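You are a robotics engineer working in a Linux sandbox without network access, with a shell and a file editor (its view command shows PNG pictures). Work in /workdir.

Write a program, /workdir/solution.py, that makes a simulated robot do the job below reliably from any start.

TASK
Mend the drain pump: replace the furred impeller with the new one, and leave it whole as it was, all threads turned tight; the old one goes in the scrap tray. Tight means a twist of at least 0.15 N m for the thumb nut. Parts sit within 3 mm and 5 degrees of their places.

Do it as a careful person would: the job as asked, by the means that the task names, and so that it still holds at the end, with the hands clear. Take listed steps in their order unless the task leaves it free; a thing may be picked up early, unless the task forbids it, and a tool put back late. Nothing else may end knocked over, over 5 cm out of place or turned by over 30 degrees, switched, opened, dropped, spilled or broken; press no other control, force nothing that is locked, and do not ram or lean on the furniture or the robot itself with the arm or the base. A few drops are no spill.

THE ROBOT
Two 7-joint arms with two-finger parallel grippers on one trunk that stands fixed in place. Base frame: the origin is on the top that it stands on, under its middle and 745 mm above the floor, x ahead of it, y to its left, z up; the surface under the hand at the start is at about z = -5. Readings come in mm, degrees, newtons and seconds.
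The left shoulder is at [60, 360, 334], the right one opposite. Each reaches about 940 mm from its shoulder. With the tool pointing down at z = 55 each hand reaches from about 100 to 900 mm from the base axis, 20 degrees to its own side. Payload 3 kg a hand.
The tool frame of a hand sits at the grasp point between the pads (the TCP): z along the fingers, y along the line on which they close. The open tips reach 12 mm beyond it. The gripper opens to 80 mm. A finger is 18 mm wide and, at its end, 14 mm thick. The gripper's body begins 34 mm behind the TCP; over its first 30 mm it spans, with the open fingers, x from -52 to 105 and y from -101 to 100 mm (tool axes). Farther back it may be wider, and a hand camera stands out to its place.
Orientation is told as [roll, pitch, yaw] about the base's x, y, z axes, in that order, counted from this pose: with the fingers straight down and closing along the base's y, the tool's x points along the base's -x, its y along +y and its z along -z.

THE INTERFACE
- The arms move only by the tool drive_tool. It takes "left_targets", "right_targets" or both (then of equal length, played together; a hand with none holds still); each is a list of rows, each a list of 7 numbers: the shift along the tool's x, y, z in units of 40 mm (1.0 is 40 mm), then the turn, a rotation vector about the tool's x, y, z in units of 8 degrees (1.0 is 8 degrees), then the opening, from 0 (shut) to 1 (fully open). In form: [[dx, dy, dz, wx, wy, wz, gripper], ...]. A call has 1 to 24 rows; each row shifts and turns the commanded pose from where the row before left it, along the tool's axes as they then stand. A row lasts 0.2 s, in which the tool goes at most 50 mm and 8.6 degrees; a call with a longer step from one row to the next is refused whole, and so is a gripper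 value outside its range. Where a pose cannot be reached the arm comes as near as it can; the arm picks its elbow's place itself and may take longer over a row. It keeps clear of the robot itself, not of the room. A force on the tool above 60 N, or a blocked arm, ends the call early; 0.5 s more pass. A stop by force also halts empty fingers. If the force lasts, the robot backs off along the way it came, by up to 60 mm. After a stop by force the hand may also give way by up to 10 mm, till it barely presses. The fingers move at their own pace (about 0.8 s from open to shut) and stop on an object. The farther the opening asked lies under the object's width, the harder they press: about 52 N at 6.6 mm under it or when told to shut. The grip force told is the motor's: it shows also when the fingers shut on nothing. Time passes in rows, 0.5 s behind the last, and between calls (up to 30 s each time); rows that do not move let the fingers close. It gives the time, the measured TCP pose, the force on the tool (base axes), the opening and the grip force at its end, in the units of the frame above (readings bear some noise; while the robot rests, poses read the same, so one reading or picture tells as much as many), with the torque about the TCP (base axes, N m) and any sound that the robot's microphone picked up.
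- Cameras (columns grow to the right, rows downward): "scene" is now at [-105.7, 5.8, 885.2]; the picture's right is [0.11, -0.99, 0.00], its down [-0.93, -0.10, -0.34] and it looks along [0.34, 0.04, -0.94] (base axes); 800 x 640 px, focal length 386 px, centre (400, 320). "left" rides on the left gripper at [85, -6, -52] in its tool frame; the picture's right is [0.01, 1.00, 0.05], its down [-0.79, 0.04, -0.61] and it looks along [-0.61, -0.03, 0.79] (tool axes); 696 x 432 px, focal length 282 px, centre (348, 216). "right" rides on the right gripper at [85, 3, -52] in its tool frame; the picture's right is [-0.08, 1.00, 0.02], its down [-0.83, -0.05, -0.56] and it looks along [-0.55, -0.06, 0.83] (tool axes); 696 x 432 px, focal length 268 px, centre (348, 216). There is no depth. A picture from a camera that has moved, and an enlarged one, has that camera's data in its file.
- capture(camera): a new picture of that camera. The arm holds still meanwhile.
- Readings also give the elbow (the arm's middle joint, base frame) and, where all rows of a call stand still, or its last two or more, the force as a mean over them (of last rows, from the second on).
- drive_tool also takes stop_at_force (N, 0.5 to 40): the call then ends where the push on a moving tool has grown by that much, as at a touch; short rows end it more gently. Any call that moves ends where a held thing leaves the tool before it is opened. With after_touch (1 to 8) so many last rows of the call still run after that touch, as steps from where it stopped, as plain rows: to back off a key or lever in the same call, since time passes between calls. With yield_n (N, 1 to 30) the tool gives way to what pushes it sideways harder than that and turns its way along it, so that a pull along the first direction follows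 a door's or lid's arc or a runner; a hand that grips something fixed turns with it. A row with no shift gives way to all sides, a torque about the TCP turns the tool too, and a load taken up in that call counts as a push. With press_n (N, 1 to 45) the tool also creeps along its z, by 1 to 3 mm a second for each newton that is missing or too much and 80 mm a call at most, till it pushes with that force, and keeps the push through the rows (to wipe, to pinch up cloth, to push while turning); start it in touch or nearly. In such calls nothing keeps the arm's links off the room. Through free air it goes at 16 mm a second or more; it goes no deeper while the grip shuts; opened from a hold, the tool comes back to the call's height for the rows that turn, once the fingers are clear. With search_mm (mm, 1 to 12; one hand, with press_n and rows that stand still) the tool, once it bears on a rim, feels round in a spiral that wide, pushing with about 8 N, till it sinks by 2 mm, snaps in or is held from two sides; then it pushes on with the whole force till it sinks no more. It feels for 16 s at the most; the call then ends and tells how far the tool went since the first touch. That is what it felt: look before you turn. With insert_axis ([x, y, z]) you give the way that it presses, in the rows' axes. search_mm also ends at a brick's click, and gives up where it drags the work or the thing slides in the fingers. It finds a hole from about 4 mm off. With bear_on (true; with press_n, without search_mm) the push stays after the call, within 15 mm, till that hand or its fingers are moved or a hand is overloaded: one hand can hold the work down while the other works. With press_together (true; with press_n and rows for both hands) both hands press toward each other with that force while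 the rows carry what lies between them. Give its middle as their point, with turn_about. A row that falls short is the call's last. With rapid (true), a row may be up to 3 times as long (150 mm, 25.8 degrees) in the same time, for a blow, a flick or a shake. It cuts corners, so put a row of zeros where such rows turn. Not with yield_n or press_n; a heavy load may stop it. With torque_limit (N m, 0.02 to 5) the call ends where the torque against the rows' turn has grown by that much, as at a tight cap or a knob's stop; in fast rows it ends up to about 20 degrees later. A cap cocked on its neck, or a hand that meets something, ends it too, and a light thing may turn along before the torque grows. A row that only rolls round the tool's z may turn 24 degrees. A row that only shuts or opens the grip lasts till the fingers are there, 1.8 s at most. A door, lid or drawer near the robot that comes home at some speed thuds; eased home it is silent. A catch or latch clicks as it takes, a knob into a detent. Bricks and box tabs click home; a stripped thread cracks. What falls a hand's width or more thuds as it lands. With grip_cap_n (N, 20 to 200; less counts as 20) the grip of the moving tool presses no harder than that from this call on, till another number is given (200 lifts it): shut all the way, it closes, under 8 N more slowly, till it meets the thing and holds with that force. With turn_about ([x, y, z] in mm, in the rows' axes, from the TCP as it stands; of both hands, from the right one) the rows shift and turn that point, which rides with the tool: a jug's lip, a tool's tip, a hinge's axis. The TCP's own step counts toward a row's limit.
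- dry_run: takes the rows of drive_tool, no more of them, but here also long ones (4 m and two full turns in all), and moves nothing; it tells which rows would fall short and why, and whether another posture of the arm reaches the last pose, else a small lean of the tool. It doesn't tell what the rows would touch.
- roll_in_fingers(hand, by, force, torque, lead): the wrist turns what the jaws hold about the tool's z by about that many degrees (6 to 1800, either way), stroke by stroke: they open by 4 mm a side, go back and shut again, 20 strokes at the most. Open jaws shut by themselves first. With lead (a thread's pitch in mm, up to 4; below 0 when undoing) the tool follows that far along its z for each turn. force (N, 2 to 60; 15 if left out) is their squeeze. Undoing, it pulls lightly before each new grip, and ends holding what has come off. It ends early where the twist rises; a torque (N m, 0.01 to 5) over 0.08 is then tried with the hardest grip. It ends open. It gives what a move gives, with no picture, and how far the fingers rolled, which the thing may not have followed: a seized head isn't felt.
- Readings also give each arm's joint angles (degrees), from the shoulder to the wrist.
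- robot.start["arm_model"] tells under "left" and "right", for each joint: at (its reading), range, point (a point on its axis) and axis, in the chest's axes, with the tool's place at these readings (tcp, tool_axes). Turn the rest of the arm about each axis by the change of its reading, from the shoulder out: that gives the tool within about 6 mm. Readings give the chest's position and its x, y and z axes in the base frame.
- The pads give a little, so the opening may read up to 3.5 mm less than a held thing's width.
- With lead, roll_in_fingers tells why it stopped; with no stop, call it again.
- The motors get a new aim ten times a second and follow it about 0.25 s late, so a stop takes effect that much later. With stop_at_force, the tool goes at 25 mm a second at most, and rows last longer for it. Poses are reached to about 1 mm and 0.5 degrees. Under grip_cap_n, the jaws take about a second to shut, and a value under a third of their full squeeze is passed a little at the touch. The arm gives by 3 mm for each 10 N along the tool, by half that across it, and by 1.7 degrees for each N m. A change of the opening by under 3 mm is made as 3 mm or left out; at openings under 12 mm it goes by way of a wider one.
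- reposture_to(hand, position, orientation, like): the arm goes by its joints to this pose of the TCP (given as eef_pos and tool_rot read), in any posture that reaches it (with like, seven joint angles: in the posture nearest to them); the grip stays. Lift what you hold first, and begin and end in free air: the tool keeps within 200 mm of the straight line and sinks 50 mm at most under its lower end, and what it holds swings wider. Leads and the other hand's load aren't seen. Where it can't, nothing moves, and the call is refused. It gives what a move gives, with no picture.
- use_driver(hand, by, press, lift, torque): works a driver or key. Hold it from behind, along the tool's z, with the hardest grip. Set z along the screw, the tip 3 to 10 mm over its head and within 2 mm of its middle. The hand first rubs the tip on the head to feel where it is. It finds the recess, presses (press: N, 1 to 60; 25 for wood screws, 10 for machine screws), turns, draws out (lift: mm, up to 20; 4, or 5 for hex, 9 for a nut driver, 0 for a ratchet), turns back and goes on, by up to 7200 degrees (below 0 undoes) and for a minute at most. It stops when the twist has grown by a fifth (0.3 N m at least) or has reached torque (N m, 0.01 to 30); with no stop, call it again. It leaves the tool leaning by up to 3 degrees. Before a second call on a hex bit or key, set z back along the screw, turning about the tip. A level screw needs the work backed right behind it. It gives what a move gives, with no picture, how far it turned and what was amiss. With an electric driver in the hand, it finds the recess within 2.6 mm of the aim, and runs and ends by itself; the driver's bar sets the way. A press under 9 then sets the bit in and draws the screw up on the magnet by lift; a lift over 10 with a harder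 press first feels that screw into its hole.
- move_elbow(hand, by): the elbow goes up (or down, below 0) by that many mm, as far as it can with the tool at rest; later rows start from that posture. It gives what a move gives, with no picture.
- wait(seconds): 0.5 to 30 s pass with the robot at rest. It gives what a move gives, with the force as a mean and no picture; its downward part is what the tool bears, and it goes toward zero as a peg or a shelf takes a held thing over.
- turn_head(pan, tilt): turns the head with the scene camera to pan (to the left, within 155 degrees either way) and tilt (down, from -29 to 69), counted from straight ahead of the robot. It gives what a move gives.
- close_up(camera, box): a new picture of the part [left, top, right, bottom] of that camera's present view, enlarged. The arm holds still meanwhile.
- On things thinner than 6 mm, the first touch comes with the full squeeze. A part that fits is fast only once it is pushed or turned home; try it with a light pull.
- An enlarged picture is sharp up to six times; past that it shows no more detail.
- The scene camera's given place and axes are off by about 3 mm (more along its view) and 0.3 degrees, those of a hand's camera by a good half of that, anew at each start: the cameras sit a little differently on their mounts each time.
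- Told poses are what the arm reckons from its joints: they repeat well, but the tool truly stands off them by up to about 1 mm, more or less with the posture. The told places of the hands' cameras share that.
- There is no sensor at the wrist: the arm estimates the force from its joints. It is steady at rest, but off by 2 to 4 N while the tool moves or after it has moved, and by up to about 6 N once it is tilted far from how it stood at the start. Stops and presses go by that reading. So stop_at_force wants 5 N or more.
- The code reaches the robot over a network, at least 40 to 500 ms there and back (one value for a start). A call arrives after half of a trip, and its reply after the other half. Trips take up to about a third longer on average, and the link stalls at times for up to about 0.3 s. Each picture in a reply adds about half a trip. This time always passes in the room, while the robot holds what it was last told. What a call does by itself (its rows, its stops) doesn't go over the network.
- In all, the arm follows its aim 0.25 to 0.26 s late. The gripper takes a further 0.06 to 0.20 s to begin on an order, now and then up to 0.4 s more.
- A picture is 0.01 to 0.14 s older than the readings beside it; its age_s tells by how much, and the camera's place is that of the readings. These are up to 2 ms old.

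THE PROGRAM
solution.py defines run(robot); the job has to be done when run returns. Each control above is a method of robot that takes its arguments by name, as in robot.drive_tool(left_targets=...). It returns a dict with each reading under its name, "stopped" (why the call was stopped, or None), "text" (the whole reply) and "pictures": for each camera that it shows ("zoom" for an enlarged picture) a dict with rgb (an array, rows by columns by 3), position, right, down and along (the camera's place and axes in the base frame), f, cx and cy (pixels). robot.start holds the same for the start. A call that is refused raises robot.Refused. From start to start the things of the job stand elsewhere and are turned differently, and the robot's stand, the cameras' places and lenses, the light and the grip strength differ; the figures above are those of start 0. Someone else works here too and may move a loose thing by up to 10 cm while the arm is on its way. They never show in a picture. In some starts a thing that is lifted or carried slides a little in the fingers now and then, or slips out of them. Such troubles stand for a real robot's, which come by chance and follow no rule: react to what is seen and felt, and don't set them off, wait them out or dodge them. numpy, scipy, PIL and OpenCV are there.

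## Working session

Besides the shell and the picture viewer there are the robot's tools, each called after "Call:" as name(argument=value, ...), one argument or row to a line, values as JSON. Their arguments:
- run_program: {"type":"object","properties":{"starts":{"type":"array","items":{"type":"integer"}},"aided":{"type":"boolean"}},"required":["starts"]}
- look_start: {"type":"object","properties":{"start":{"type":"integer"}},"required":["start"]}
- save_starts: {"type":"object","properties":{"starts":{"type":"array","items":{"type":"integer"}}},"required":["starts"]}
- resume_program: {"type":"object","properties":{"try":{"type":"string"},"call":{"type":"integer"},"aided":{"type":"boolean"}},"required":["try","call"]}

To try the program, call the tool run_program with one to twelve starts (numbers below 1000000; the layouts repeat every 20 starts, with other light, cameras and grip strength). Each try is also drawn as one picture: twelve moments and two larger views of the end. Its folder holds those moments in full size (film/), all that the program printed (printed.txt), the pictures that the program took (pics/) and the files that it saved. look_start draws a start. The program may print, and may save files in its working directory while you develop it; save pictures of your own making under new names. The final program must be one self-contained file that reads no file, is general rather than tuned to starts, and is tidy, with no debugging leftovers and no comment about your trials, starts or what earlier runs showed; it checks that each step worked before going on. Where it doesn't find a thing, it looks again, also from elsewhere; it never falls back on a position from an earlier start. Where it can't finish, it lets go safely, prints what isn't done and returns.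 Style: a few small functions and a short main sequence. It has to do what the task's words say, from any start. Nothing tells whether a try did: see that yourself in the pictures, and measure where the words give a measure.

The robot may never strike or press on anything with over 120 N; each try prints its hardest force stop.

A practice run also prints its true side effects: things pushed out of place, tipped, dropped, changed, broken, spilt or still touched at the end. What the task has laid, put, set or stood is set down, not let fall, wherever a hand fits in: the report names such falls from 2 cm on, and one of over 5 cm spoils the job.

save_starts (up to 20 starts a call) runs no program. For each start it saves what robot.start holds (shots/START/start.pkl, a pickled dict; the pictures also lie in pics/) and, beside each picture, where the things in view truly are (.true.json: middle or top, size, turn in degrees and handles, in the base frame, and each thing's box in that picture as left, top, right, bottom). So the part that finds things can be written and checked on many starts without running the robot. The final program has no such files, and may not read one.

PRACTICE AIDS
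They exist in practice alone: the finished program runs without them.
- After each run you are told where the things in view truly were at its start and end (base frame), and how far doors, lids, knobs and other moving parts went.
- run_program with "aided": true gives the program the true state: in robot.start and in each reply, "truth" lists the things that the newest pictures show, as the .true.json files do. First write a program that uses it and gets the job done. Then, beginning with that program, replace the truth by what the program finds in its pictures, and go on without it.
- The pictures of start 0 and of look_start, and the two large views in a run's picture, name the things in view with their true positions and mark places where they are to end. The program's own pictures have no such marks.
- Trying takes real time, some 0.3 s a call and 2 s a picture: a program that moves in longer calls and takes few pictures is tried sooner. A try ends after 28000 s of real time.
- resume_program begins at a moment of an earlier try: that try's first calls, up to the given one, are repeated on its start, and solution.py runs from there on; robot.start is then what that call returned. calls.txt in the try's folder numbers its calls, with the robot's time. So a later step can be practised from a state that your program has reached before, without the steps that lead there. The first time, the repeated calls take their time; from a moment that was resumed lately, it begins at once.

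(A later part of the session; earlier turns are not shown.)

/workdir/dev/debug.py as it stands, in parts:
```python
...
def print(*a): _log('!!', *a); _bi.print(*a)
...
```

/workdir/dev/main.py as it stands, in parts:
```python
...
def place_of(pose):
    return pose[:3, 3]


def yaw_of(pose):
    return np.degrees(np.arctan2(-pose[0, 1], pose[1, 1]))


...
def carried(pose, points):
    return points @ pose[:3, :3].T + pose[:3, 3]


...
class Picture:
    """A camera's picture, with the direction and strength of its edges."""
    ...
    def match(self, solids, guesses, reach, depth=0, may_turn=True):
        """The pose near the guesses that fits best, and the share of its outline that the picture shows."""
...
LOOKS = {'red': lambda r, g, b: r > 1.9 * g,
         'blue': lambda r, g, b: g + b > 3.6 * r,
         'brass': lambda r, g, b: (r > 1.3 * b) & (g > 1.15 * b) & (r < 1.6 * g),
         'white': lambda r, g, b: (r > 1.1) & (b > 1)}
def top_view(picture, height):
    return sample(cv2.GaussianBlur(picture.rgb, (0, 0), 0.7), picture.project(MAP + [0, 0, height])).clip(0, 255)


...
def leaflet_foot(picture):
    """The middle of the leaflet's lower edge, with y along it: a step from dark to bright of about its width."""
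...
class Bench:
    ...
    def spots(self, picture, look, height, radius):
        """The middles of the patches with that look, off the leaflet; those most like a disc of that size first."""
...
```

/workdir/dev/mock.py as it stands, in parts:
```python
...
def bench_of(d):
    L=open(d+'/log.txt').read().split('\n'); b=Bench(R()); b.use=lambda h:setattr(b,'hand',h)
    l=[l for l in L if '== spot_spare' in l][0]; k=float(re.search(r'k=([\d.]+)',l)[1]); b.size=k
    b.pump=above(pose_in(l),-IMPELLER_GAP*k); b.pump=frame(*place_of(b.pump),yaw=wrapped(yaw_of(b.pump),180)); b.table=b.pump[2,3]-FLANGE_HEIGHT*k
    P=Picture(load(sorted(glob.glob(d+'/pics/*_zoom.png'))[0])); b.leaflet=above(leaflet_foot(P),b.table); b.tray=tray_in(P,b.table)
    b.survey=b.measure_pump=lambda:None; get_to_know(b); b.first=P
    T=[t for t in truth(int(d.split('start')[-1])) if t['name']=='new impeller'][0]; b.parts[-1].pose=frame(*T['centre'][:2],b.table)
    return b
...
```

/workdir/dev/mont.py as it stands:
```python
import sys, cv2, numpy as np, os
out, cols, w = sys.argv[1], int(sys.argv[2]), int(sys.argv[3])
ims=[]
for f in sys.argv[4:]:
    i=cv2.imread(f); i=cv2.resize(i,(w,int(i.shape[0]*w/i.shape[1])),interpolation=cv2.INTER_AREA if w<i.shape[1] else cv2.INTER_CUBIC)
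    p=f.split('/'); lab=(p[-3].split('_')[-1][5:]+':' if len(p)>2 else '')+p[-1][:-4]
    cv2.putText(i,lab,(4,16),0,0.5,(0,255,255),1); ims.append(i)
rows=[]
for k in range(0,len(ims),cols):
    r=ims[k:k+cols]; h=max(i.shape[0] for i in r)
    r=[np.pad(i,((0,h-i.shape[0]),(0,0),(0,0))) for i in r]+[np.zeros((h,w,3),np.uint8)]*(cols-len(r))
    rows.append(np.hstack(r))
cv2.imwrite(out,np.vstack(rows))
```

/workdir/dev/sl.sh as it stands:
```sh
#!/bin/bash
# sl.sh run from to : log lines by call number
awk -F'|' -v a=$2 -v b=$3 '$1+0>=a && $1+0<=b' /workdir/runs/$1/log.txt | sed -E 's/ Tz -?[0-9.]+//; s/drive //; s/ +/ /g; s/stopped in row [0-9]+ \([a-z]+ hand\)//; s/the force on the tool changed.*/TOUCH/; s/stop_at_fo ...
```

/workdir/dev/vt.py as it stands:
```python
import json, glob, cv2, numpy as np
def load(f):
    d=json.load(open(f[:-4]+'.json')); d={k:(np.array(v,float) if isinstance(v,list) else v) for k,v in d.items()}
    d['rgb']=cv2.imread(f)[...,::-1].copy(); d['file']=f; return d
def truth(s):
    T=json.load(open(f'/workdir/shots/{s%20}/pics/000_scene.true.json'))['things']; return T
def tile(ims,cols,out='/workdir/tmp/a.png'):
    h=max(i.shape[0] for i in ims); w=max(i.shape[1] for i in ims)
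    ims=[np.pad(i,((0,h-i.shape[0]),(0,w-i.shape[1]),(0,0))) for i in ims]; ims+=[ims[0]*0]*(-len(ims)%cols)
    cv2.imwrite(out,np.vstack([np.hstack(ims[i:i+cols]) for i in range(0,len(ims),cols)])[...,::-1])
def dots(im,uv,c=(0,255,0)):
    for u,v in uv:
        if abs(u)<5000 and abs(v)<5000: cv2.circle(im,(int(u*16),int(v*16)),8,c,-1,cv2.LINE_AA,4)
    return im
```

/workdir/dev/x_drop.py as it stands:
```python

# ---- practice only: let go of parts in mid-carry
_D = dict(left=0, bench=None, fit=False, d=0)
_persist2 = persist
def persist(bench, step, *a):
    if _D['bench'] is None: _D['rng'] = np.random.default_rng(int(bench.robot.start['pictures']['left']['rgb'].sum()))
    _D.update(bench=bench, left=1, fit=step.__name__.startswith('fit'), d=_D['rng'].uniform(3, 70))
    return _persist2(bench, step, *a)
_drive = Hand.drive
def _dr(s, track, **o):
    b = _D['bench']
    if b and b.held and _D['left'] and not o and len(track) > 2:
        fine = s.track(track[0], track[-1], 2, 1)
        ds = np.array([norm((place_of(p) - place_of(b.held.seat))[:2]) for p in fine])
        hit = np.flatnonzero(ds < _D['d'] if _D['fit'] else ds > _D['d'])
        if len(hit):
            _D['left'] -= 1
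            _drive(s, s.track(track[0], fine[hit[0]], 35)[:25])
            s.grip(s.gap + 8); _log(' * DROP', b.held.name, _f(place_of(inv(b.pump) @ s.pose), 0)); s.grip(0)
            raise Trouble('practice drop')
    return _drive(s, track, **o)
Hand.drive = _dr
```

Call:
run_program(
  starts=[22,23,26,28,29,30,31,32],
  aided=true,
)

```text
start 22: the program ran to its end; ended at 1445 s after 422 calls; force stops 0; side effects: none; picture: runs/030_start22/film.png
truly, at the start (base frame, mm): new impeller middle [424.0, -51.0, 3.0], turned -148.0 degrees; pump housing middle [323.0, 47.0, 80.0], turned -87.0 degrees; thumb nut middle [334.0, 96.0, 92.0], turned -148.0 degrees; thumb nut middle [339.0, 1.0, 91.0], turned -87.0 degrees; scrap tray top [389.0, -142.0, -3.0], turned -41.0 degrees; leaflet middle [581.0, -50.0, 127.0], turned -86.0 degrees; scrap tray middle [389.0, -142.0, 5.0], turned -41.0 degrees
truly, at the end (base frame, mm): new impeller middle [424.0, -51.0, 3.0], turned -148.0 degrees; pump housing middle [323.0, 48.0, 80.0], turned -87.0 degrees; thumb nut middle [304.0, 156.0, 4.0], turned -18.0 degrees; thumb nut middle [431.0, 209.0, -1.0], turned 76.0 degrees; scrap tray top [389.0, -142.0, -3.0], turned -41.0 degrees
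lay_aside: practice drop
lay_aside: practice drop
lay_aside: the thumb nut is not to be seen
lay_aside: the thumb nut is not to be seen
lay_aside: the thumb nut is not to be seen
lay_aside: no hand has room to grip the thumb nut
lay_aside: no hand has room to grip the thumb nut
Not done: lay_aside, thumb nut.
Not done: lay_aside, housing.
Not done: scrap, furred impeller.
Not done: fit_impeller, new impeller.
Not done: fit_housing, housing.
Not done: fit_nut, thumb nut.
Not done: fit_nut, thumb nut.

start 23: the program ran to its end; ended at 857 s after 391 calls; force stops 0; side effects: none; picture: runs/030_start23/film.png
truly, at the start (base frame, mm): new impeller middle [241.0, -131.0, 0.0], turned -58.0 degrees; pump housing middle [236.0, 42.0, 79.0], turned -92.0 degrees; thumb nut middle [251.0, 90.0, 91.0], turned -73.0 degrees; thumb nut middle [248.0, -7.0, 91.0], turned -118.0 degrees; scrap tray top [114.0, -139.0, -6.0], turned 143.0 degrees; leaflet middle [523.0, 51.0, 117.0], turned -88.0 degrees
truly, at the end (base frame, mm): 
lay_aside: practice drop
lay_aside: stopped in row 11 (right hand): the held thing left the tool
lay_aside: practice drop
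CRASH if look == 'white' else None):
                   ~~~~~~~^^^^^^^^^^^^^^^^^^^^^^^^^^^^^^^^^^^^^^^^^^^^^^^^^^^^^^^^^^^^^^^^^^^^^^^^^
  File "solution.py", line 273, in patches
    mask = (LOOKS[look](*cv2.split((rgb + 5) / (background + 5))) & seen).astype('u1')
            ~~~~~^^^^^^
KeyError: None

start 26: the program ran to its end; ended at 519 s after 173 calls; force stops 5, the hardest at 190 N; side effects: none; picture: runs/030_start26/film.png
truly, at the start (base frame, mm): new impeller middle [149.0, 95.0, 1.0], turned -98.0 degrees; pump housing middle [250.0, 133.0, 77.0], turned -86.0 degrees; thumb nut middle [260.0, 180.0, 88.0], turned 8.0 degrees; thumb nut middle [267.0, 88.0, 89.0], turned 104.0 degrees; scrap tray top [262.0, -154.0, -5.0], turned -22.0 degrees; leaflet middle [582.0, 80.0, 131.0], turned -88.0 degrees
truly, at the end (base frame, mm): new impeller middle [149.0, 95.0, 1.0], turned -98.0 degrees; pump housing middle [250.0, 133.0, 77.0], turned -86.0 degrees; thumb nut middle [260.0, 180.0, 88.0], turned 8.0 degrees; thumb nut middle [484.0, 102.0, -3.0], turned -101.0 degrees; scrap tray top [262.0, -154.0, -5.0], turned -22.0 degrees
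lay_aside: practice drop
lay_aside: stopped in row 13 (right hand): the force on the tool passed its limit at 101 N (the readings are from after the stop)
lay_aside: stopped in row 14 (right hand): the force on the tool passed its limit at 80 N (the readings are from after the stop)
lay_aside: stopped in row 13 (right hand): the force on the tool passed its limit at 70 N (the readings are from after the stop)
lay_aside: stopped in row 13 (right hand): the force on the tool passed its limit at 190 N (the readings are from after the stop)
lay_aside: stopped in row 13 (right hand): the force on the tool passed its limit at 176 N (the readings are from after the stop)
Not done: lay_aside, thumb nut.
Not done: lay_aside, thumb nut.
Not done: lay_aside, housing.
Not done: scrap, furred impeller.
Not done: fit_impeller, new impeller.
Not done: fit_housing, housing.
Not done: fit_nut, thumb nut.
Not done: fit_nut, thumb nut.

start 28: the program ran to its end; ended at 791 s after 336 calls; force stops 0; side effects: none; picture: runs/030_start28/film.png
truly, at the start (base frame, mm): new impeller middle [136.0, 121.0, 6.0], turned 162.0 degrees; pump housing middle [260.0, 198.0, 83.0], turned -83.0 degrees; thumb nut middle [267.0, 246.0, 94.0], turned 3.0 degrees; thumb nut middle [278.0, 153.0, 93.0], turned -83.0 degrees; scrap tray top [300.0, 11.0, 0.0], turned -74.0 degrees; leaflet middle [513.0, 337.0, 133.0], turned -87.0 degrees; scrap tray middle [300.0, 11.0, 9.0], turned -74.0 degrees
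truly, at the end (base frame, mm): 
lay_aside: practice drop
lay_aside: practice drop
lay_aside: no hand has room to grip the thumb nut
lay_aside: no hand has room to grip the thumb nut
lay_aside: no hand has room to grip the thumb nut
lay_aside: no hand has room to grip the thumb nut
lay_aside: no hand has room to grip the thumb nut
Not done: lay_aside, thumb nut.
Not done: lay_aside, housing.
Not done: scrap, furred impeller.
Not done: fit_impeller, new impeller.
Not done: fit_housing, housing.
Not done: fit_nut, thumb nut.
Not done: fit_nut, thumb nut.

start 29: the program ran to its end; ended at 1654 s after 507 calls; force stops 0; side effects: dp nut0 was dropped, not set down; picture: runs/030_start29/film.png
truly, at the start (base frame, mm): new impeller middle [322.0, -60.0, 3.0], turned -173.0 degrees; pump housing middle [297.0, 117.0, 83.0], turned -91.0 degrees; thumb nut middle [311.0, 166.0, 95.0], turned -159.0 degrees; thumb nut middle [310.0, 68.0, 94.0], turned -91.0 degrees; scrap tray top [349.0, -200.0, -3.0], turned -94.0 degrees; leaflet middle [581.0, 49.0, 133.0], turned -107.0 degrees; scrap tray middle [349.0, -200.0, 6.0], turned -94.0 degrees
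truly, at the end (base frame, mm): new impeller middle [322.0, -60.0, 3.0], turned -173.0 degrees; pump housing middle [297.0, 117.0, 83.0], turned -91.0 degrees; thumb nut middle [332.0, 203.0, -1.0], turned -9.0 degrees; thumb nut middle [450.0, 253.0, -1.0], turned -170.0 degrees; scrap tray top [349.0, -200.0, -3.0], turned -94.0 degrees
lay_aside: practice drop
lay_aside: the thumb nut is not where it should be
lay_aside: it found no way there; nothing moved
lay_aside: practice drop
lay_aside: the thumb nut is not to be seen
lay_aside: no hand has room to grip the thumb nut
lay_aside: the thumb nut is not to be seen
lay_aside: no hand has room to grip the thumb nut
lay_aside: no hand has room to grip the thumb nut
Not done: lay_aside, thumb nut.
Not done: lay_aside, housing.
Not done: scrap, furred impeller.
Not done: fit_impeller, new impeller.
Not done: fit_housing, housing.
Not done: fit_nut, thumb nut.
Not done: fit_nut, thumb nut.

start 30: the program ran to its end; ended at 704 s after 206 calls; force stops 0; side effects: none; picture: runs/030_start30/film.png
truly, at the start (base frame, mm): new impeller middle [379.0, -89.0, 7.0], turned 17.0 degrees; pump housing middle [304.0, 64.0, 84.0], turned -84.0 degrees; thumb nut middle [313.0, 113.0, 95.0], turned 120.0 degrees; thumb nut middle [322.0, 18.0, 96.0], turned -142.0 degrees; scrap tray top [259.0, -141.0, 1.0], turned -53.0 degrees; leaflet middle [569.0, 73.0, 137.0], turned -81.0 degrees; scrap tray middle [259.0, -141.0, 9.0], turned -53.0 degrees
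truly, at the end (base frame, mm): new impeller middle [379.0, -89.0, 7.0], turned 17.0 degrees; pump housing middle [304.0, 64.0, 84.0], turned -84.0 degrees; thumb nut middle [439.0, 171.0, 3.0], turned 149.0 degrees; thumb nut middle [430.0, -59.0, 3.0], turned -140.0 degrees; scrap tray top [259.0, -141.0, 1.0], turned -53.0 degrees
lay_aside: practice drop
lay_aside: practice drop
lay_aside: no hand has room to grip the thumb nut
lay_aside: no hand has room to grip the thumb nut
lay_aside: no hand has room to grip the thumb nut
lay_aside: no hand has room to grip the thumb nut
lay_aside: no hand has room to grip the thumb nut
Not done: lay_aside, thumb nut.
Not done: lay_aside, housing.
Not done: scrap, furred impeller.
Not done: fit_impeller, new impeller.
Not done: fit_housing, housing.
Not done: fit_nut, thumb nut.
Not done: fit_nut, thumb nut.

start 31: the program ran to its end; ended at 1004 s after 283 calls; force stops 0; side effects: none; picture: runs/030_start31/film.png
truly, at the start (base frame, mm): new impeller middle [275.0, -162.0, 4.0], turned -96.0 degrees; pump housing middle [240.0, 6.0, 84.0], turned -97.0 degrees; thumb nut middle [259.0, 53.0, 95.0], turned -97.0 degrees; thumb nut middle [248.0, -44.0, 96.0], turned 71.0 degrees; scrap tray top [136.0, -217.0, -2.0], turned -97.0 degrees; leaflet middle [518.0, -45.0, 118.0], turned -107.0 degrees
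truly, at the end (base frame, mm): new impeller middle [275.0, -162.0, 4.0], turned -96.0 degrees; pump housing middle [373.0, -12.0, 29.0], turned -165.0 degrees; thumb nut middle [340.0, 121.0, 0.0], turned -26.0 degrees; thumb nut middle [231.0, 176.0, 0.0], turned 21.0 degrees; furred impeller middle [253.0, 5.0, 72.0], turned -97.0 degrees; scrap tray top [136.0, -217.0, -2.0], turned -97.0 degrees
lay_aside: practice drop
lay_aside: stopped in row 4 (right hand): the held thing left the tool
lay_aside: practice drop
lay_aside: practice drop
CRASH if look == 'white' else None):
                   ~~~~~~~^^^^^^^^^^^^^^^^^^^^^^^^^^^^^^^^^^^^^^^^^^^^^^^^^^^^^^^^^^^^^^^^^^^^^^^^^
  File "solution.py", line 273, in patches
    mask = (LOOKS[look](*cv2.split((rgb + 5) / (background + 5))) & seen).astype('u1')
            ~~~~~^^^^^^
KeyError: None

start 32: the program ran to its end; ended at 1165 s after 923 calls; force stops 2, the hardest at 146 N; side effects: none; picture: runs/030_start32/film.png
truly, at the start (base frame, mm): new impeller middle [87.0, 167.0, 8.0], turned -123.0 degrees; pump housing middle [299.0, 188.0, 86.0], turned -90.0 degrees; thumb nut middle [313.0, 235.0, 96.0], turned -90.0 degrees; thumb nut middle [312.0, 141.0, 96.0], turned -90.0 degrees; scrap tray top [301.0, -52.0, 2.0], turned 177.0 degrees; leaflet middle [609.0, 85.0, 128.0], turned -83.0 degrees; scrap tray middle [301.0, -52.0, 11.0], turned 177.0 degrees
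truly, at the end (base frame, mm): new impeller middle [87.0, 167.0, 8.0], turned -123.0 degrees; pump housing middle [299.0, 188.0, 86.0], turned -90.0 degrees; thumb nut middle [326.0, 32.0, 9.0], turned 9.0 degrees; thumb nut middle [221.0, 60.0, 5.0], turned 36.0 degrees; scrap tray top [300.0, -57.0, 2.0], turned 175.0 degrees
lay_aside: practice drop
lay_aside: the thumb nut is not where it should be
lay_aside: practice drop
lay_aside: the hand cannot set the thumb nut down there
lay_aside: no hand has room to grip the thumb nut
lay_aside: the thumb nut is not where it should be
lay_aside: stopped in row 2 (right hand): the force on the tool passed its limit at 126 N (the readings are from after the stop)
lay_aside: stopped in row 3 (right hand): the force on the tool passed its limit at 146 N (the readings are from after the stop)
Not done: lay_aside, thumb nut.
Not done: lay_aside, housing.
Not done: scrap, furred impeller.
Not done: fit_impeller, new impeller.
Not done: fit_housing, housing.
Not done: fit_nut, thumb nut.
Not done: fit_nut, thumb nut.
```

```bash
cd /workdir
n=$(grep '!!' runs/030_start26/log.txt | sed -n 2p| cut -d'|' -f1); dev/sl.sh 030_start26 $((n-8)) $((n+1)) j| cut -c1-200;  n=$(grep '!!' runs/030_start26/log.txt | sed -n 5p| cut -d'|' -f1); dev/sl.sh 030_start26 $((n-2)) $n j| cut -c1-200; echo; n=$(grep '!!' runs/030_start32/log.txt | sed -n 7p| cut -d'|' -f1); dev/sl.sh 030_start32 $((n-200)) $((n+1)) j| grep -v dry | tail -9| cut -c1-200
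```

```text
82|292 repos r [519.8 -380.1 430.4] [0.1 -0.1 0.2] F[1 -0 1] gap 79.5 j[57 -30 -49 123 -22 79 16] 
83|294 turn_ r [519.8 -380.1 430.2] [0.1 -0.2 0.2] F[1 -0 1] gap 79.5 j[56 -30 -49 123 -22 79 16] 
86|295 r [519.8 -380.1 430.2] [0.1 -0.2 0.2] F[1 -0 1] gap 79.5 j[56 -30 -49 123 -22 79 16] 
87|298 r [332.2 -0.3 429.5] [0.0 -0.1 49.6] F[0 -1 0] gap 79.5 j[82 -22 -26 125 -10 75 12] 
88|300 repos r [329.5 -0.1 429.8] [0.2 -0.1 50.0] F[1 -0 1] gap 79.5 j[52 -20 1 125 1 74 3] 
90|304 * r [582.8 65.9 113.7] [-1.8 0.4 28.4] F[-4 -0 2] gap 76.0 j[43 38 -4 97 1 46 10] : the force on the tool passed its limit 
90|304 !! lay_aside: : the force on the tool passed its limit at 101 N (the readings are from after the stop)
91|306 r [581.7 66.8 113.6] [-2.0 0.5 28.4] F[-3 -1 3] gap 79.8 j[44 38 -4 97 1 46 11] 
145|455 repos r [330.2 -0.5 430.2] [0.0 0.0 50.1] F[0 -1 0] gap 80.0 j[51 -20 2 125 0 75 2] 
147|459 * r [609.5 22.0 179.7] [-0.6 0.2 103.7] F[-1 -1 4] gap 80.0 j[38 30 -4 99 2 50 -70] : the force on the tool passed its limit 
147|459 !! lay_aside: : the force on the tool passed its limit at 190 N (the readings are from after the stop)

891|1123 r [329.6 0.7 429.4] [-0.1 0.1 49.9] F[1 -2 -2] gap 80.0 j[64 -20 -10 125 -3 75 6] 
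892|1124 r [329.8 0.3 429.4] [0.0 0.0 49.8] F[1 -2 -2] gap 80.0 j[64 -20 -10 125 -3 75 6] 
893|1125 r [330.6 0.5 429.6] [0.0 0.0 50.3] F[1 -2 -2] gap 80.0 j[64 -20 -10 125 -3 75 6] 
894|1126 repos r [330.2 0.6 430.2] [0.0 0.1 49.9] F[1 -1 -2] gap 80.0 j[51 -20 2 125 1 75 3] 
899|1128 r [330.1 0.3 430.1] [0.0 0.0 49.9] F[1 -1 -2] gap 33.2 j[51 -20 2 125 1 75 3] 
900|1132 r [398.1 -586.2 69.9] [0.2 0.0 0.0] F[1 1 -1] gap 33.2 j[7 15 -35 153 29 17 -55] 
901|1134 * r [398.7 -586.8 10.6] [-0.2 0.0 -0.1] F[0 1 3] gap 33.0 j[-5 26 -19 148 48 11 -70] : the force on the tool passed its limit 
901|1134 !! lay_aside: : the force on the tool passed its limit at 126 N (the readings are from after the stop)
902|1134 r [398.7 -586.8 10.6] [-0.2 0.0 -0.1] F[0 1 3] gap 33.0 j[-5 26 -19 148 48 11 -70] 
```

```bash
cd /workdir; for s in 22 23 26 28 29 30 31 32; do echo "-- $s"; dev/sl.sh 030_start$s 0 2000 | awk '/DROP/{p=1} /==/{p=0} p' | grep -E " m[0-9]|DROP|left the|saf': 7" | grep -v '!!' | awk '/ m[0-9]/{ if (match($0,/ [01]\.[0-9][0-9] \[/)) { s=substr($0,RSTART+1,4); if (s<0.45) {low++; next} } } { if (low) printf "(%d low) ", low; low=0; print}' | sed -E 's/ d\[[^]]*\]//; s/thumb n/N/g; s/\.[0-9]( |\]|t)/\1/g; s/ F\[.*//; s/^(.*)\|[0-9]+/\1/' | head -14; done
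```

```text
-- 22
60 * DROP Nut [-29 -22 93]
(1 low) 84 m13 10 0.99 [327 0 432]y-50t0 TRUE N[334 96 92]t0
88 m14 N 0.81 [188 -146 -7]y-143t0 TRUE N[188 -146 -1]t0
89 m15 N 0.81 [188 -146 -7]y20t0 TRUE N[188 -146 -1]t0
94 m16 N 0.74 [188 -147 -7]y-0t3 TRUE N[188 -146 -1]t0
97 m17 N 0.73 [188 -147 -7]y0t2 TRUE N[188 -146 -1]t0
100 m18 N(held) 0.70 [187 -145 7]y-0t0 TRUE N[187 -146 13]t0
105 * l {'saf': 7} [431 208 9] [-0 -0 -30]
106 m19 N(held) 0.75 [430 209 -6]y38t0 TRUE N[431 209 -1]t0
121 m20 N 0.82 [430 209 -8]y44t0 TRUE N[431 209 -1]t0
150 * DROP Nut [-17 51 92]
(1 low) 177 m29 N 0.77 [242 115 4]y8t179 TRUE N[242 115 -1]t180
178 m30 N 0.77 [242 115 4]y-0t179 TRUE N[242 115 -1]t180
183 m31 N 0.75 [242 114 4]y0t178 TRUE N[242 115 -1]t180
-- 23
57 * DROP Nut [6 -24 93]
(2 low) 88 m13 N 0.76 [250 90 83]y-118t0 TRUE N[251 90 91]t0
89 m14 N 0.78 [250 90 83]y9t0 TRUE N[251 90 91]t0
(1 low) 97 m16 N 0.50 [254 50 85]y-115t38 TRUE pump ho[236 42 79]t0
(1 low) 109 m18 N 0.66 [254 18 82]y16t1 TRUE N[255 18 90]t0
110 m19 N 0.69 [254 18 82]y0t0 TRUE N[255 18 90]t0
115 m20 N 0.75 [254 18 83]y0t1 TRUE N[255 18 90]t0
118 m21 N 0.71 [254 18 83]y-0t0 TRUE N[255 18 90]t0
121 m22 N(held) 0.75 [254 18 99]y-0t0 TRUE N[254 18 106]t0
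126 * r {'saf': 7} [370 -60 4] [0 0 -0]
127 m23 N(held) 0.79 [370 -60 -10]y-69t0 TRUE N[370 -60 -3]t0
135 m24 N 0.79 [370 -59 -11]y-75t0 TRUE N[370 -60 -3]t0
371 * DROP housing [10 48 104]
(1 low) 383 m45 housing 0.58 [200 18 119]y-178t92.0
-- 26
66 * DROP Nut [58 -19 94]
(4 low) 154 m18 N 0.50 [283 90 99]y148t88 TRUE pump ho[250 133 77]t0
-- 28
60 * DROP Nut [-35 -76 93]
72 m12 N 0.48 [296 159 100]y151t88 TRUE pump ho[260 198 83]t0
86 m13 N 0.83 [238 62 -4]y8t0 TRUE N[237 63 3]t0
87 m14 N 0.82 [238 62 -4]y0t0 TRUE N[237 63 3]t0
92 m15 N 0.82 [237 62 -3]y-0t0 TRUE N[237 63 3]t0
95 m16 N 0.76 [237 62 -3]y-0t0 TRUE N[237 63 3]t0
98 m17 N(held) 0.75 [238 61 12]y-0t0 TRUE N[238 62 18]t0
104 * r {'saf': 7} [309 390 10] [-0 0 60]
105 m18 N(held) 0.78 [309 389 -3]y20t0 TRUE N[310 390 3]t0
111 m19 N 0.77 [310 390 -4]y35t0 TRUE N[310 390 3]t0
140 * DROP Nut [-28 -4 93]
152 m27 N 0.48 [266 238 80]y-171t102.5
166 m28 N 0.73 [170 235 -8]y0t0.6
167 m29 N 0.71 [170 235 -8]y-0t0.5
-- 29
57 * DROP Nut [10 -22 92]
(1 low) 84 m12 N 0.74 [334 1 4]y8t179 TRUE N[333 0 -1]t180
85 m13 N 0.72 [334 1 4]y-10t179 TRUE N[333 0 -1]t180
90 m14 N 0.67 [333 1 5]y0t179 TRUE N[333 0 -1]t180
(1 low) 112 m16 N 0.67 [335 1 3]y-19t178 TRUE N[333 0 -1]t180
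117 m17 N 0.70 [334 0 5]y0t179 TRUE N[333 0 -1]t180
120 m18 N 0.64 [334 0 5]y0t179 TRUE N[333 0 -1]t180
123 m19 N(held) 0.63 [330 -3 19]y6t179 TRUE N[329 -5 13]t179
217 * r {'saf': 7} [450 245 20] [-0 57 150]
218 m20 N(held) 0.57 [456 242 17]y140t100 TRUE N[462 239 18]t101
235 m21 N 0.76 [451 254 -9]y16t0 TRUE N[450 253 -1]t0
236 m22 N 0.80 [451 254 -9]y10t0 TRUE N[450 253 -1]t0
261 * DROP Nut [20 87 91]
(2 low) 293 m31 N 0.47 [544 -602 -11]y89t106 TRUE scrap t[349 -200 6]t0
-- 30
58 * DROP Nut [6 -15 91]
(1 low) 85 m12 N 0.71 [463 -93 -7]y80t0 TRUE N[463 -92 3]t180
86 m13 N 0.67 [464 -93 -7]y20t1 TRUE N[463 -92 3]t180
91 m14 N 0.70 [463 -92 -7]y-0t0 TRUE N[463 -92 3]t180
94 m15 N 0.66 [463 -92 -7]y-0t1 TRUE N[463 -92 3]t180
97 m16 N(held) 0.61 [462 -93 6]y-0t1 TRUE N[463 -93 16]t180
102 * r {'saf': 7} [430 -59 9] [-0 0 -0]
103 m17 N(held) 0.60 [429 -59 -6]y-15t1 TRUE N[430 -59 3]t180
111 m18 N 0.61 [430 -60 -7]y-15t1 TRUE N[430 -59 3]t180
140 * DROP Nut [5 65 74]
(1 low) 168 m27 N 0.70 [440 170 -7]y95t0 TRUE N[439 171 3]t180
169 m28 N 0.68 [440 170 -7]y20t0 TRUE N[439 171 3]t180
177 m29 N 0.62 [439 170 -6]y10t0 TRUE N[439 171 3]t180
184 m30 N 0.70 [440 170 -7]y10t0 TRUE N[439 171 3]t180
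-- 31
61 * DROP Nut [1 14 90]
69 m12 N 0.46 [252 -25 97]y-32t90 TRUE pump ho[240 6 84]t0
83 m13 N 0.68 [253 105 6]y7t179 TRUE N[252 104 0]t180
84 m14 N 0.72 [253 105 6]y-10t179 TRUE N[252 104 0]t180
90 m15 N 0.75 [252 104 6]y0t179 TRUE N[252 104 0]t180
93 m16 N 0.65 [252 104 6]y0t179 TRUE N[252 104 0]t180
96 m17 N(held) 0.66 [256 108 19]y6t179 TRUE N[257 108 14]t180
103 * r {'saf': 7} [224 159 21] [0 58 59]
104 m18 N(held) 0.55 [222 156 21]y-128t97 TRUE N[219 151 21]t98
121 m19 N 0.77 [231 176 -7]y127t0 TRUE N[231 176 0]t0
122 m20 N 0.79 [231 176 -7]y10t0 TRUE N[231 176 0]t0
179 * DROP Nut [6 55 92]
192 m34 N 0.45 [262 46 83]y154t88.5
206 m35 N 0.64 [304 87 -10]y72t0.7
-- 32
60 * DROP Nut [-20 -73 74]
72 m12 N 0.47 [312 158 100]y-29t90 TRUE pump ho[299 188 86]t0
86 m13 N 0.80 [380 14 -3]y96t0 TRUE N[380 13 5]t0
87 m14 N 0.77 [380 14 -3]y9t0 TRUE N[380 13 5]t0
92 m15 N 0.79 [380 13 -2]y-0t0 TRUE N[380 13 5]t0
95 m16 N 0.57 [381 14 -2]y0t0 TRUE N[380 13 5]t0
103 m17 N 0.75 [380 14 -3]y10t0 TRUE N[380 13 5]t0
108 m18 N 0.70 [381 13 -3]y-0t0 TRUE N[380 13 5]t0
111 m19 N 0.75 [381 13 -2]y-0t0 TRUE N[380 13 5]t0
114 m20 N(held) 0.72 [387 15 11]y-5t1 TRUE N[387 15 19]t0
151 * r {'saf': 7} [220 60 14] [-0 24 149]
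152 m21 N(held) 0.75 [220 59 -2]y129t0 TRUE N[221 60 5]t0
159 m22 N 0.79 [221 60 -3]y134t0 TRUE N[221 60 5]t0
187 * DROP Nut [-2 105 93]
```

```bash
cd /workdir; cat > dev/dl.sh <<'E'
#!/bin/bash
# dl.sh run from to : matches and stops only, short
/workdir/dev/sl.sh $1 $2 $3 | grep -E " m[0-9]|DROP|TOUCH|!!|==|saf': 7" | awk '/ m[0-9]/{ if (match($0,/ -?[01]\.[0-9][0-9] \[/)) { s=substr($0,RSTART+1,4); if (s<0.5) {low++; next} } } { if (low) printf "(%d low) ", low; low=0; print}' | sed -E 's/ d\[[^]]*\]//; s/thumb n/N/g; s/\.[0-9]( |\]|t)/\1/g; s/ F\[.*//; s/^(.*)\|[0-9]+/\1/; s/ seat .*//'
E
chmod +x dev/dl.sh; dev/dl.sh 030_start22 184 430 | head -12; echo; dev/dl.sh 030_start32 187 900 | head -20; echo; dev/sl.sh 030_start28 166 200 | cut -c1-170 | head -12; cd dev; cat > t10.py <<'E'
from mock import *
for d in sorted(glob.glob('/workdir/runs/030*')+glob.glob('/workdir/runs/02[2789]*')):
    s=int(d.split('start')[-1])
    P=Picture(load(sorted(glob.glob(d+'/pics/*_zoom.png'))[0])); f=leaflet_foot(P)
    T=[t for t in truth(s) if t['name']=='leaflet'][0]; q=carried(inv(f),np.array(T['centre']))
    if norm(q[:2]-[102,0])>20: print(d,q.round(),place_of(f),round(yaw_of(f)))
E
python3 t10.py
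```

```text
186 m32 N 0.71 [242 115 4]y0t179 TRUE N[242 115 -1]t180
189 m33 N(held) 0.71 [236 114 18]y0t179 TRUE N[236 115 12]t180
203 * r {'saf': 7} [226 159 20] [-0 58 59]
204 m34 N(held) 0.52 [224 155 18]y59t97 TRUE N[221 150 20]t98
(1 low) 227 m36 N 0.61 [411 30 39]y4t118 TRUE new imp[424 -51 3]t0
(3 low) 251 !! lay_aside: the Nut is not to be seen
(1 low) 274 m41 N 0.54 [399 51 -3]y-174t59 TRUE new imp[424 -51 3]t0
(1 low) 297 m43 N 0.54 [392 105 3]y-176t105 TRUE N[304 156 4]t90
297 !! lay_aside: the Nut is not to be seen
(1 low) 320 m45 N 0.54 [399 46 -3]y-174t59 TRUE new imp[424 -51 3]t0
333 m46 N 0.57 [329 72 -5]y93t90 TRUE pump ho[323 48 80]t0
342 m47 N 0.52 [377 137 22]y-86t80 TRUE N[304 156 4]t90

187 * DROP Nut [-2 105 93]
188 !! lay_aside: practice drop
(1 low) 209 m31 N 0.74 [311 294 -3]y24t0 TRUE N[311 293 5]t0
210 m32 N 0.82 [311 294 -3]y10t0 TRUE N[311 293 5]t0
226 m33 10 1.00 [328 0 435]y-50t0 TRUE pump ho[299 188 86]t0
231 m34 N 0.79 [311 294 -3]y-2t5 TRUE N[311 293 5]t0
234 m35 N 0.69 [310 293 -3]y0t0 TRUE N[311 293 5]t0
237 m36 N(held) 0.60 [318 302 7]y-1t10 TRUE N[318 300 16]t1
242 * l {'saf': 7} [342 360 25] [-0 58 29]
243 m37 N(held) 0.78 [339 358 9]y-18t12 TRUE N[341 359 18]t13
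260 m38 N 0.69 [333 354 8]y-143t90 TRUE N[328 350 9]t90
261 m39 N 0.69 [333 354 8]y36t90 TRUE N[328 350 9]t90
266 m40 N 0.78 [333 354 9]y36t90 TRUE N[328 350 9]t90
269 m41 N 0.75 [333 355 8]y36t89 TRUE N[328 350 9]t90
272 m42 N(held) 0.64 [333 354 23]y36t90 TRUE N[328 351 24]t90
518 !! lay_aside: the hand cannot set the Nut down there
527 m43 N(held) 0.68 [336 7 446]y50t90 TRUE N[332 2 447]t90
773 * r {'saf': 7} [330 -0 370] [0 0 50]
774 * r {'saf': 7} [330 0 310] [0 0 50]
775 * r {'saf': 7} [330 -0 250] [0 0 50]

166|664 m28 thumb n 0.73 [170.8 235.2 -8.0]y0.0t0.6 d[0.8 1.1 -4.1]
167|664 m29 thumb n 0.71 [170.7 235.2 -8.0]y-0.1t0.5 d[-0.0 -0.0 0.0]
168|664 dry right hand would fall short: row 2, 3, 4, 5, 6, 7, 8 (row 2: the arm would meet the robot's body; short by 1.0 mm and 8.0 degrees;
169|695 r [329.5 -0.6 430.3] [0.0 -0.2 49.6] F[0 2 2] gap 80.1 
170|696 r [329.6 -0.4 430.3] [-0.1 -0.2 49.7] F[1 2 1] gap 80.1 
171|697 r [329.6 -0.3 430.2] [0.3 0.1 50.2] F[1 2 2] gap 80.1 
172|698 repos r [329.6 -0.4 430.2] [0.3 0.1 50.2] F[2 1 2] gap 80.1 
173|698 dry right hand would fall short: row 2, 3, 4, 5, 6, 7 (row 2: the arm would meet the robot's body; short by 68.0 mm and 6.0 degrees; a
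174|698 dry right hand would fall short: row 2, 3, 4, 5, 6, 7 (row 2: the arm would meet the robot's body; short by 65.0 mm and 8.0 degrees; a
175|698 dry right hand would fall short: row 2, 3, 4, 5, 6, 7 (row 2: the arm would meet the other arm; short by 133.0 mm and 30.0 degrees; an
176|698 dry right hand would fall short: row 2, 3, 4, 5, 6, 7 (row 2: the arm would meet the other arm; short by 130.0 mm and 34.0 degrees; an
177|698 dry right hand would fall short: row 3, 4, 5, 6, 7, 8 (row 3: the arm would meet the robot's body; short by 70.0 mm and 25.0 degrees; 
/workdir/runs/030_start26 [-121. -518.  131.] [703. 598.   0.] 0
```

```bash
cd /workdir; sumdry(){ awk -F'|' -v a=$2 -v b=$3 '$1+0>=a && $1+0<=b' runs/$1/log.txt | grep -E " dry |REFUSED" | sed -E 's/.* dry ([a-z]+) hand.*\((row [0-9]+: [^;]*);.*/\1 \2/; s/^[0-9|]+//' | cut -c1-110 | sort | uniq -c | sort -rn | head -6; }; sumdry 030_start28 167 210; echo; dev/sl.sh 030_start32 271 278 j | cut -c1-200;  sumdry 030_start32 272 518; cd dev; cat > t11.py <<'E'
from mock import *
d='/workdir/runs/030_start22'; b=bench_of(d)
Z=[f for f in sorted(glob.glob(d+'/pics/*_zoom.png')) if cv2.imread(f).shape[1]==800]
P=Picture(load(Z[-1])); print([s.round() for s in b.spots(P,'brass',b.table+6,11)])
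rgb=top_view(P,b.table+6); tc=np.median(rgb[rgb.sum(2)>0],axis=0); m=LOOKS['brass'](*cv2.split((rgb+5)/(tc+5)))
o=rgb.copy(); o[m]=255,0,255
tile([cv2.resize(x[::-1,::-1].astype('u1'),None,fx=1.3,fy=1.3) for x in (rgb,o)],2)
E
python3 t11.py
```

```text
     13 right row 2: the arm would meet the robot's body
      6 right row 2: the arm would meet the other arm
      5 right row 3: the arm would meet the robot's body

271|756 r [326.4 349.3 31.6] [-0.1 -0.1 36.9] F[1 -0 -2] gap 20.2 j[66 62 5 67 -6 52 35] 
272|756 m42 thumb n(held) 0.64 [333.5 354.8 23.6]y36.7t90.1 d[-0.4 -0.2 -0.4] TRUE thumb n[328 351 24]t90
273|756 dry right hand would fall short: row 2, 3, 4, 5, 6, 7 (row 2: the arm is stretched; short by 50.0 mm and 50.0 degrees; another posture
274|758 r [326.5 349.3 76.4] [-0.2 -0.1 36.9] F[-0 -1 -2] gap 20.2 j[67 57 3 69 -4 55 34] 
275|762 r [330.4 -0.3 430.1] [0.0 0.0 50.0] F[0 0 -3] gap 20.2 j[54 -20 -1 125 -0 75 3] 
276|763 r [330.6 -0.1 429.9] [0.0 0.0 50.0] F[0 0 -3] gap 20.2 j[54 -20 -1 125 -0 75 3] 
277|764 r [330.6 -0.0 429.9] [0.0 0.0 50.0] F[0 0 -3] gap 20.2 j[54 -20 -1 125 -0 75 3] 
278|764 repos r [329.9 0.0 429.9] [0.0 0.0 50.0] F[1 0 -2] gap 20.2 j[51 -20 2 125 1 75 3] 
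    100 right row 2: the arm is stretched
     87 right row 2: the arm would meet the other arm
     45 right row 1: the arm would meet the other arm
      8 right row 3: the arm would meet the other arm
      1 right row 3: the arm would meet the robot's body
[array([308., 159.,  -2.]), array([434., 209.,  -2.]), array([410.,  35.,  -2.])]
```

View /workdir/tmp/a.png

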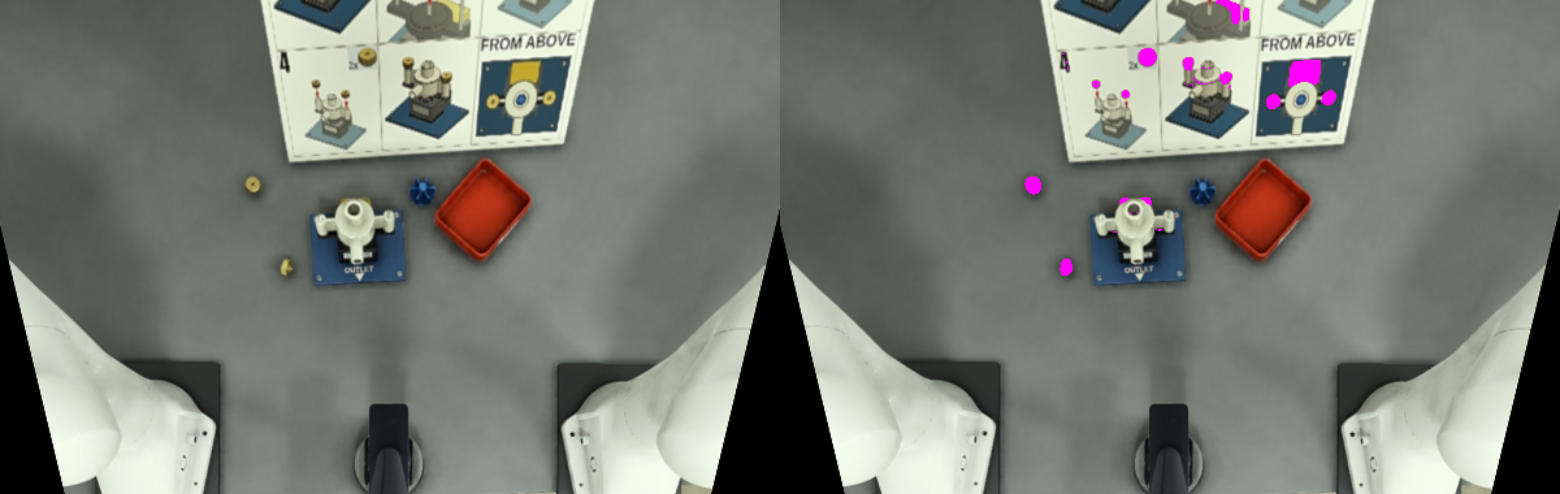

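```bash
cd /workdir; python3 dev/mont.py tmp/a.png 3 480 runs/030_start22/m0{35,46}.jpg runs/030_start30/m0{12,18,27}.jpg runs/030_start32/m038.jpg; dev/dl.sh 030_start29 261 510 | head -12;  dev/dl.sh 030_start32 776 900 | head
```

```text
261 * DROP Nut [20 87 91]
262 !! lay_aside: practice drop
(3 low) 299 m32 N 0.54 [371 110 -10]y178t60 TRUE N[332 203 -1]t0
(11 low) 358 !! lay_aside: the Nut is not to be seen
(2 low) 385 m46 N 0.56 [517 -616 -11]y-1t70 TRUE scrap t[349 -200 6]t0
391 m47 N 0.59 [357 121 -0]y-0t116 TRUE N[332 203 -1]t0
392 m48 N 0.61 [357 118 0]y-10t116 TRUE N[332 203 -1]t0
392 !! lay_aside: no hand has room to grip the Nut
(1 low) 415 m50 N 0.52 [510 -610 -9]y-0t69 TRUE scrap t[349 -200 6]t0
420 m51 N 0.54 [374 107 1]y179t89 TRUE N[332 203 -1]t0
(1 low) 436 m53 N 0.52 [271 205 -21]y-90t115 TRUE N[332 203 -1]t0
441 !! lay_aside: the Nut is not to be seen
776 * r {'saf': 7} [330 0 189] [0 0 50]
777 * r {'saf': 7} [330 -0 130] [0 0 50]
778 * r {'saf': 7} [330 0 70] [0 0 50]
779 * r {'saf': 7} [330 0 38] [0 0 50]
(2 low) 806 m46 N 0.61 [382 177 16]y178t61 TRUE pump ho[299 188 86]t0
807 m47 N 0.66 [382 178 16]y-0t61 TRUE pump ho[299 188 86]t0
807 !! lay_aside: no hand has room to grip the Nut
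(2 low) 833 m50 N 0.62 [369 179 10]y179t85 TRUE pump ho[299 188 86]t0
834 m51 N 0.55 [373 180 5]y-0t87 TRUE pump ho[299 188 86]t0
838 m52 N 0.69 [383 -568 -14]y-178t121 TRUE valve i[376 -933 27]t0
```

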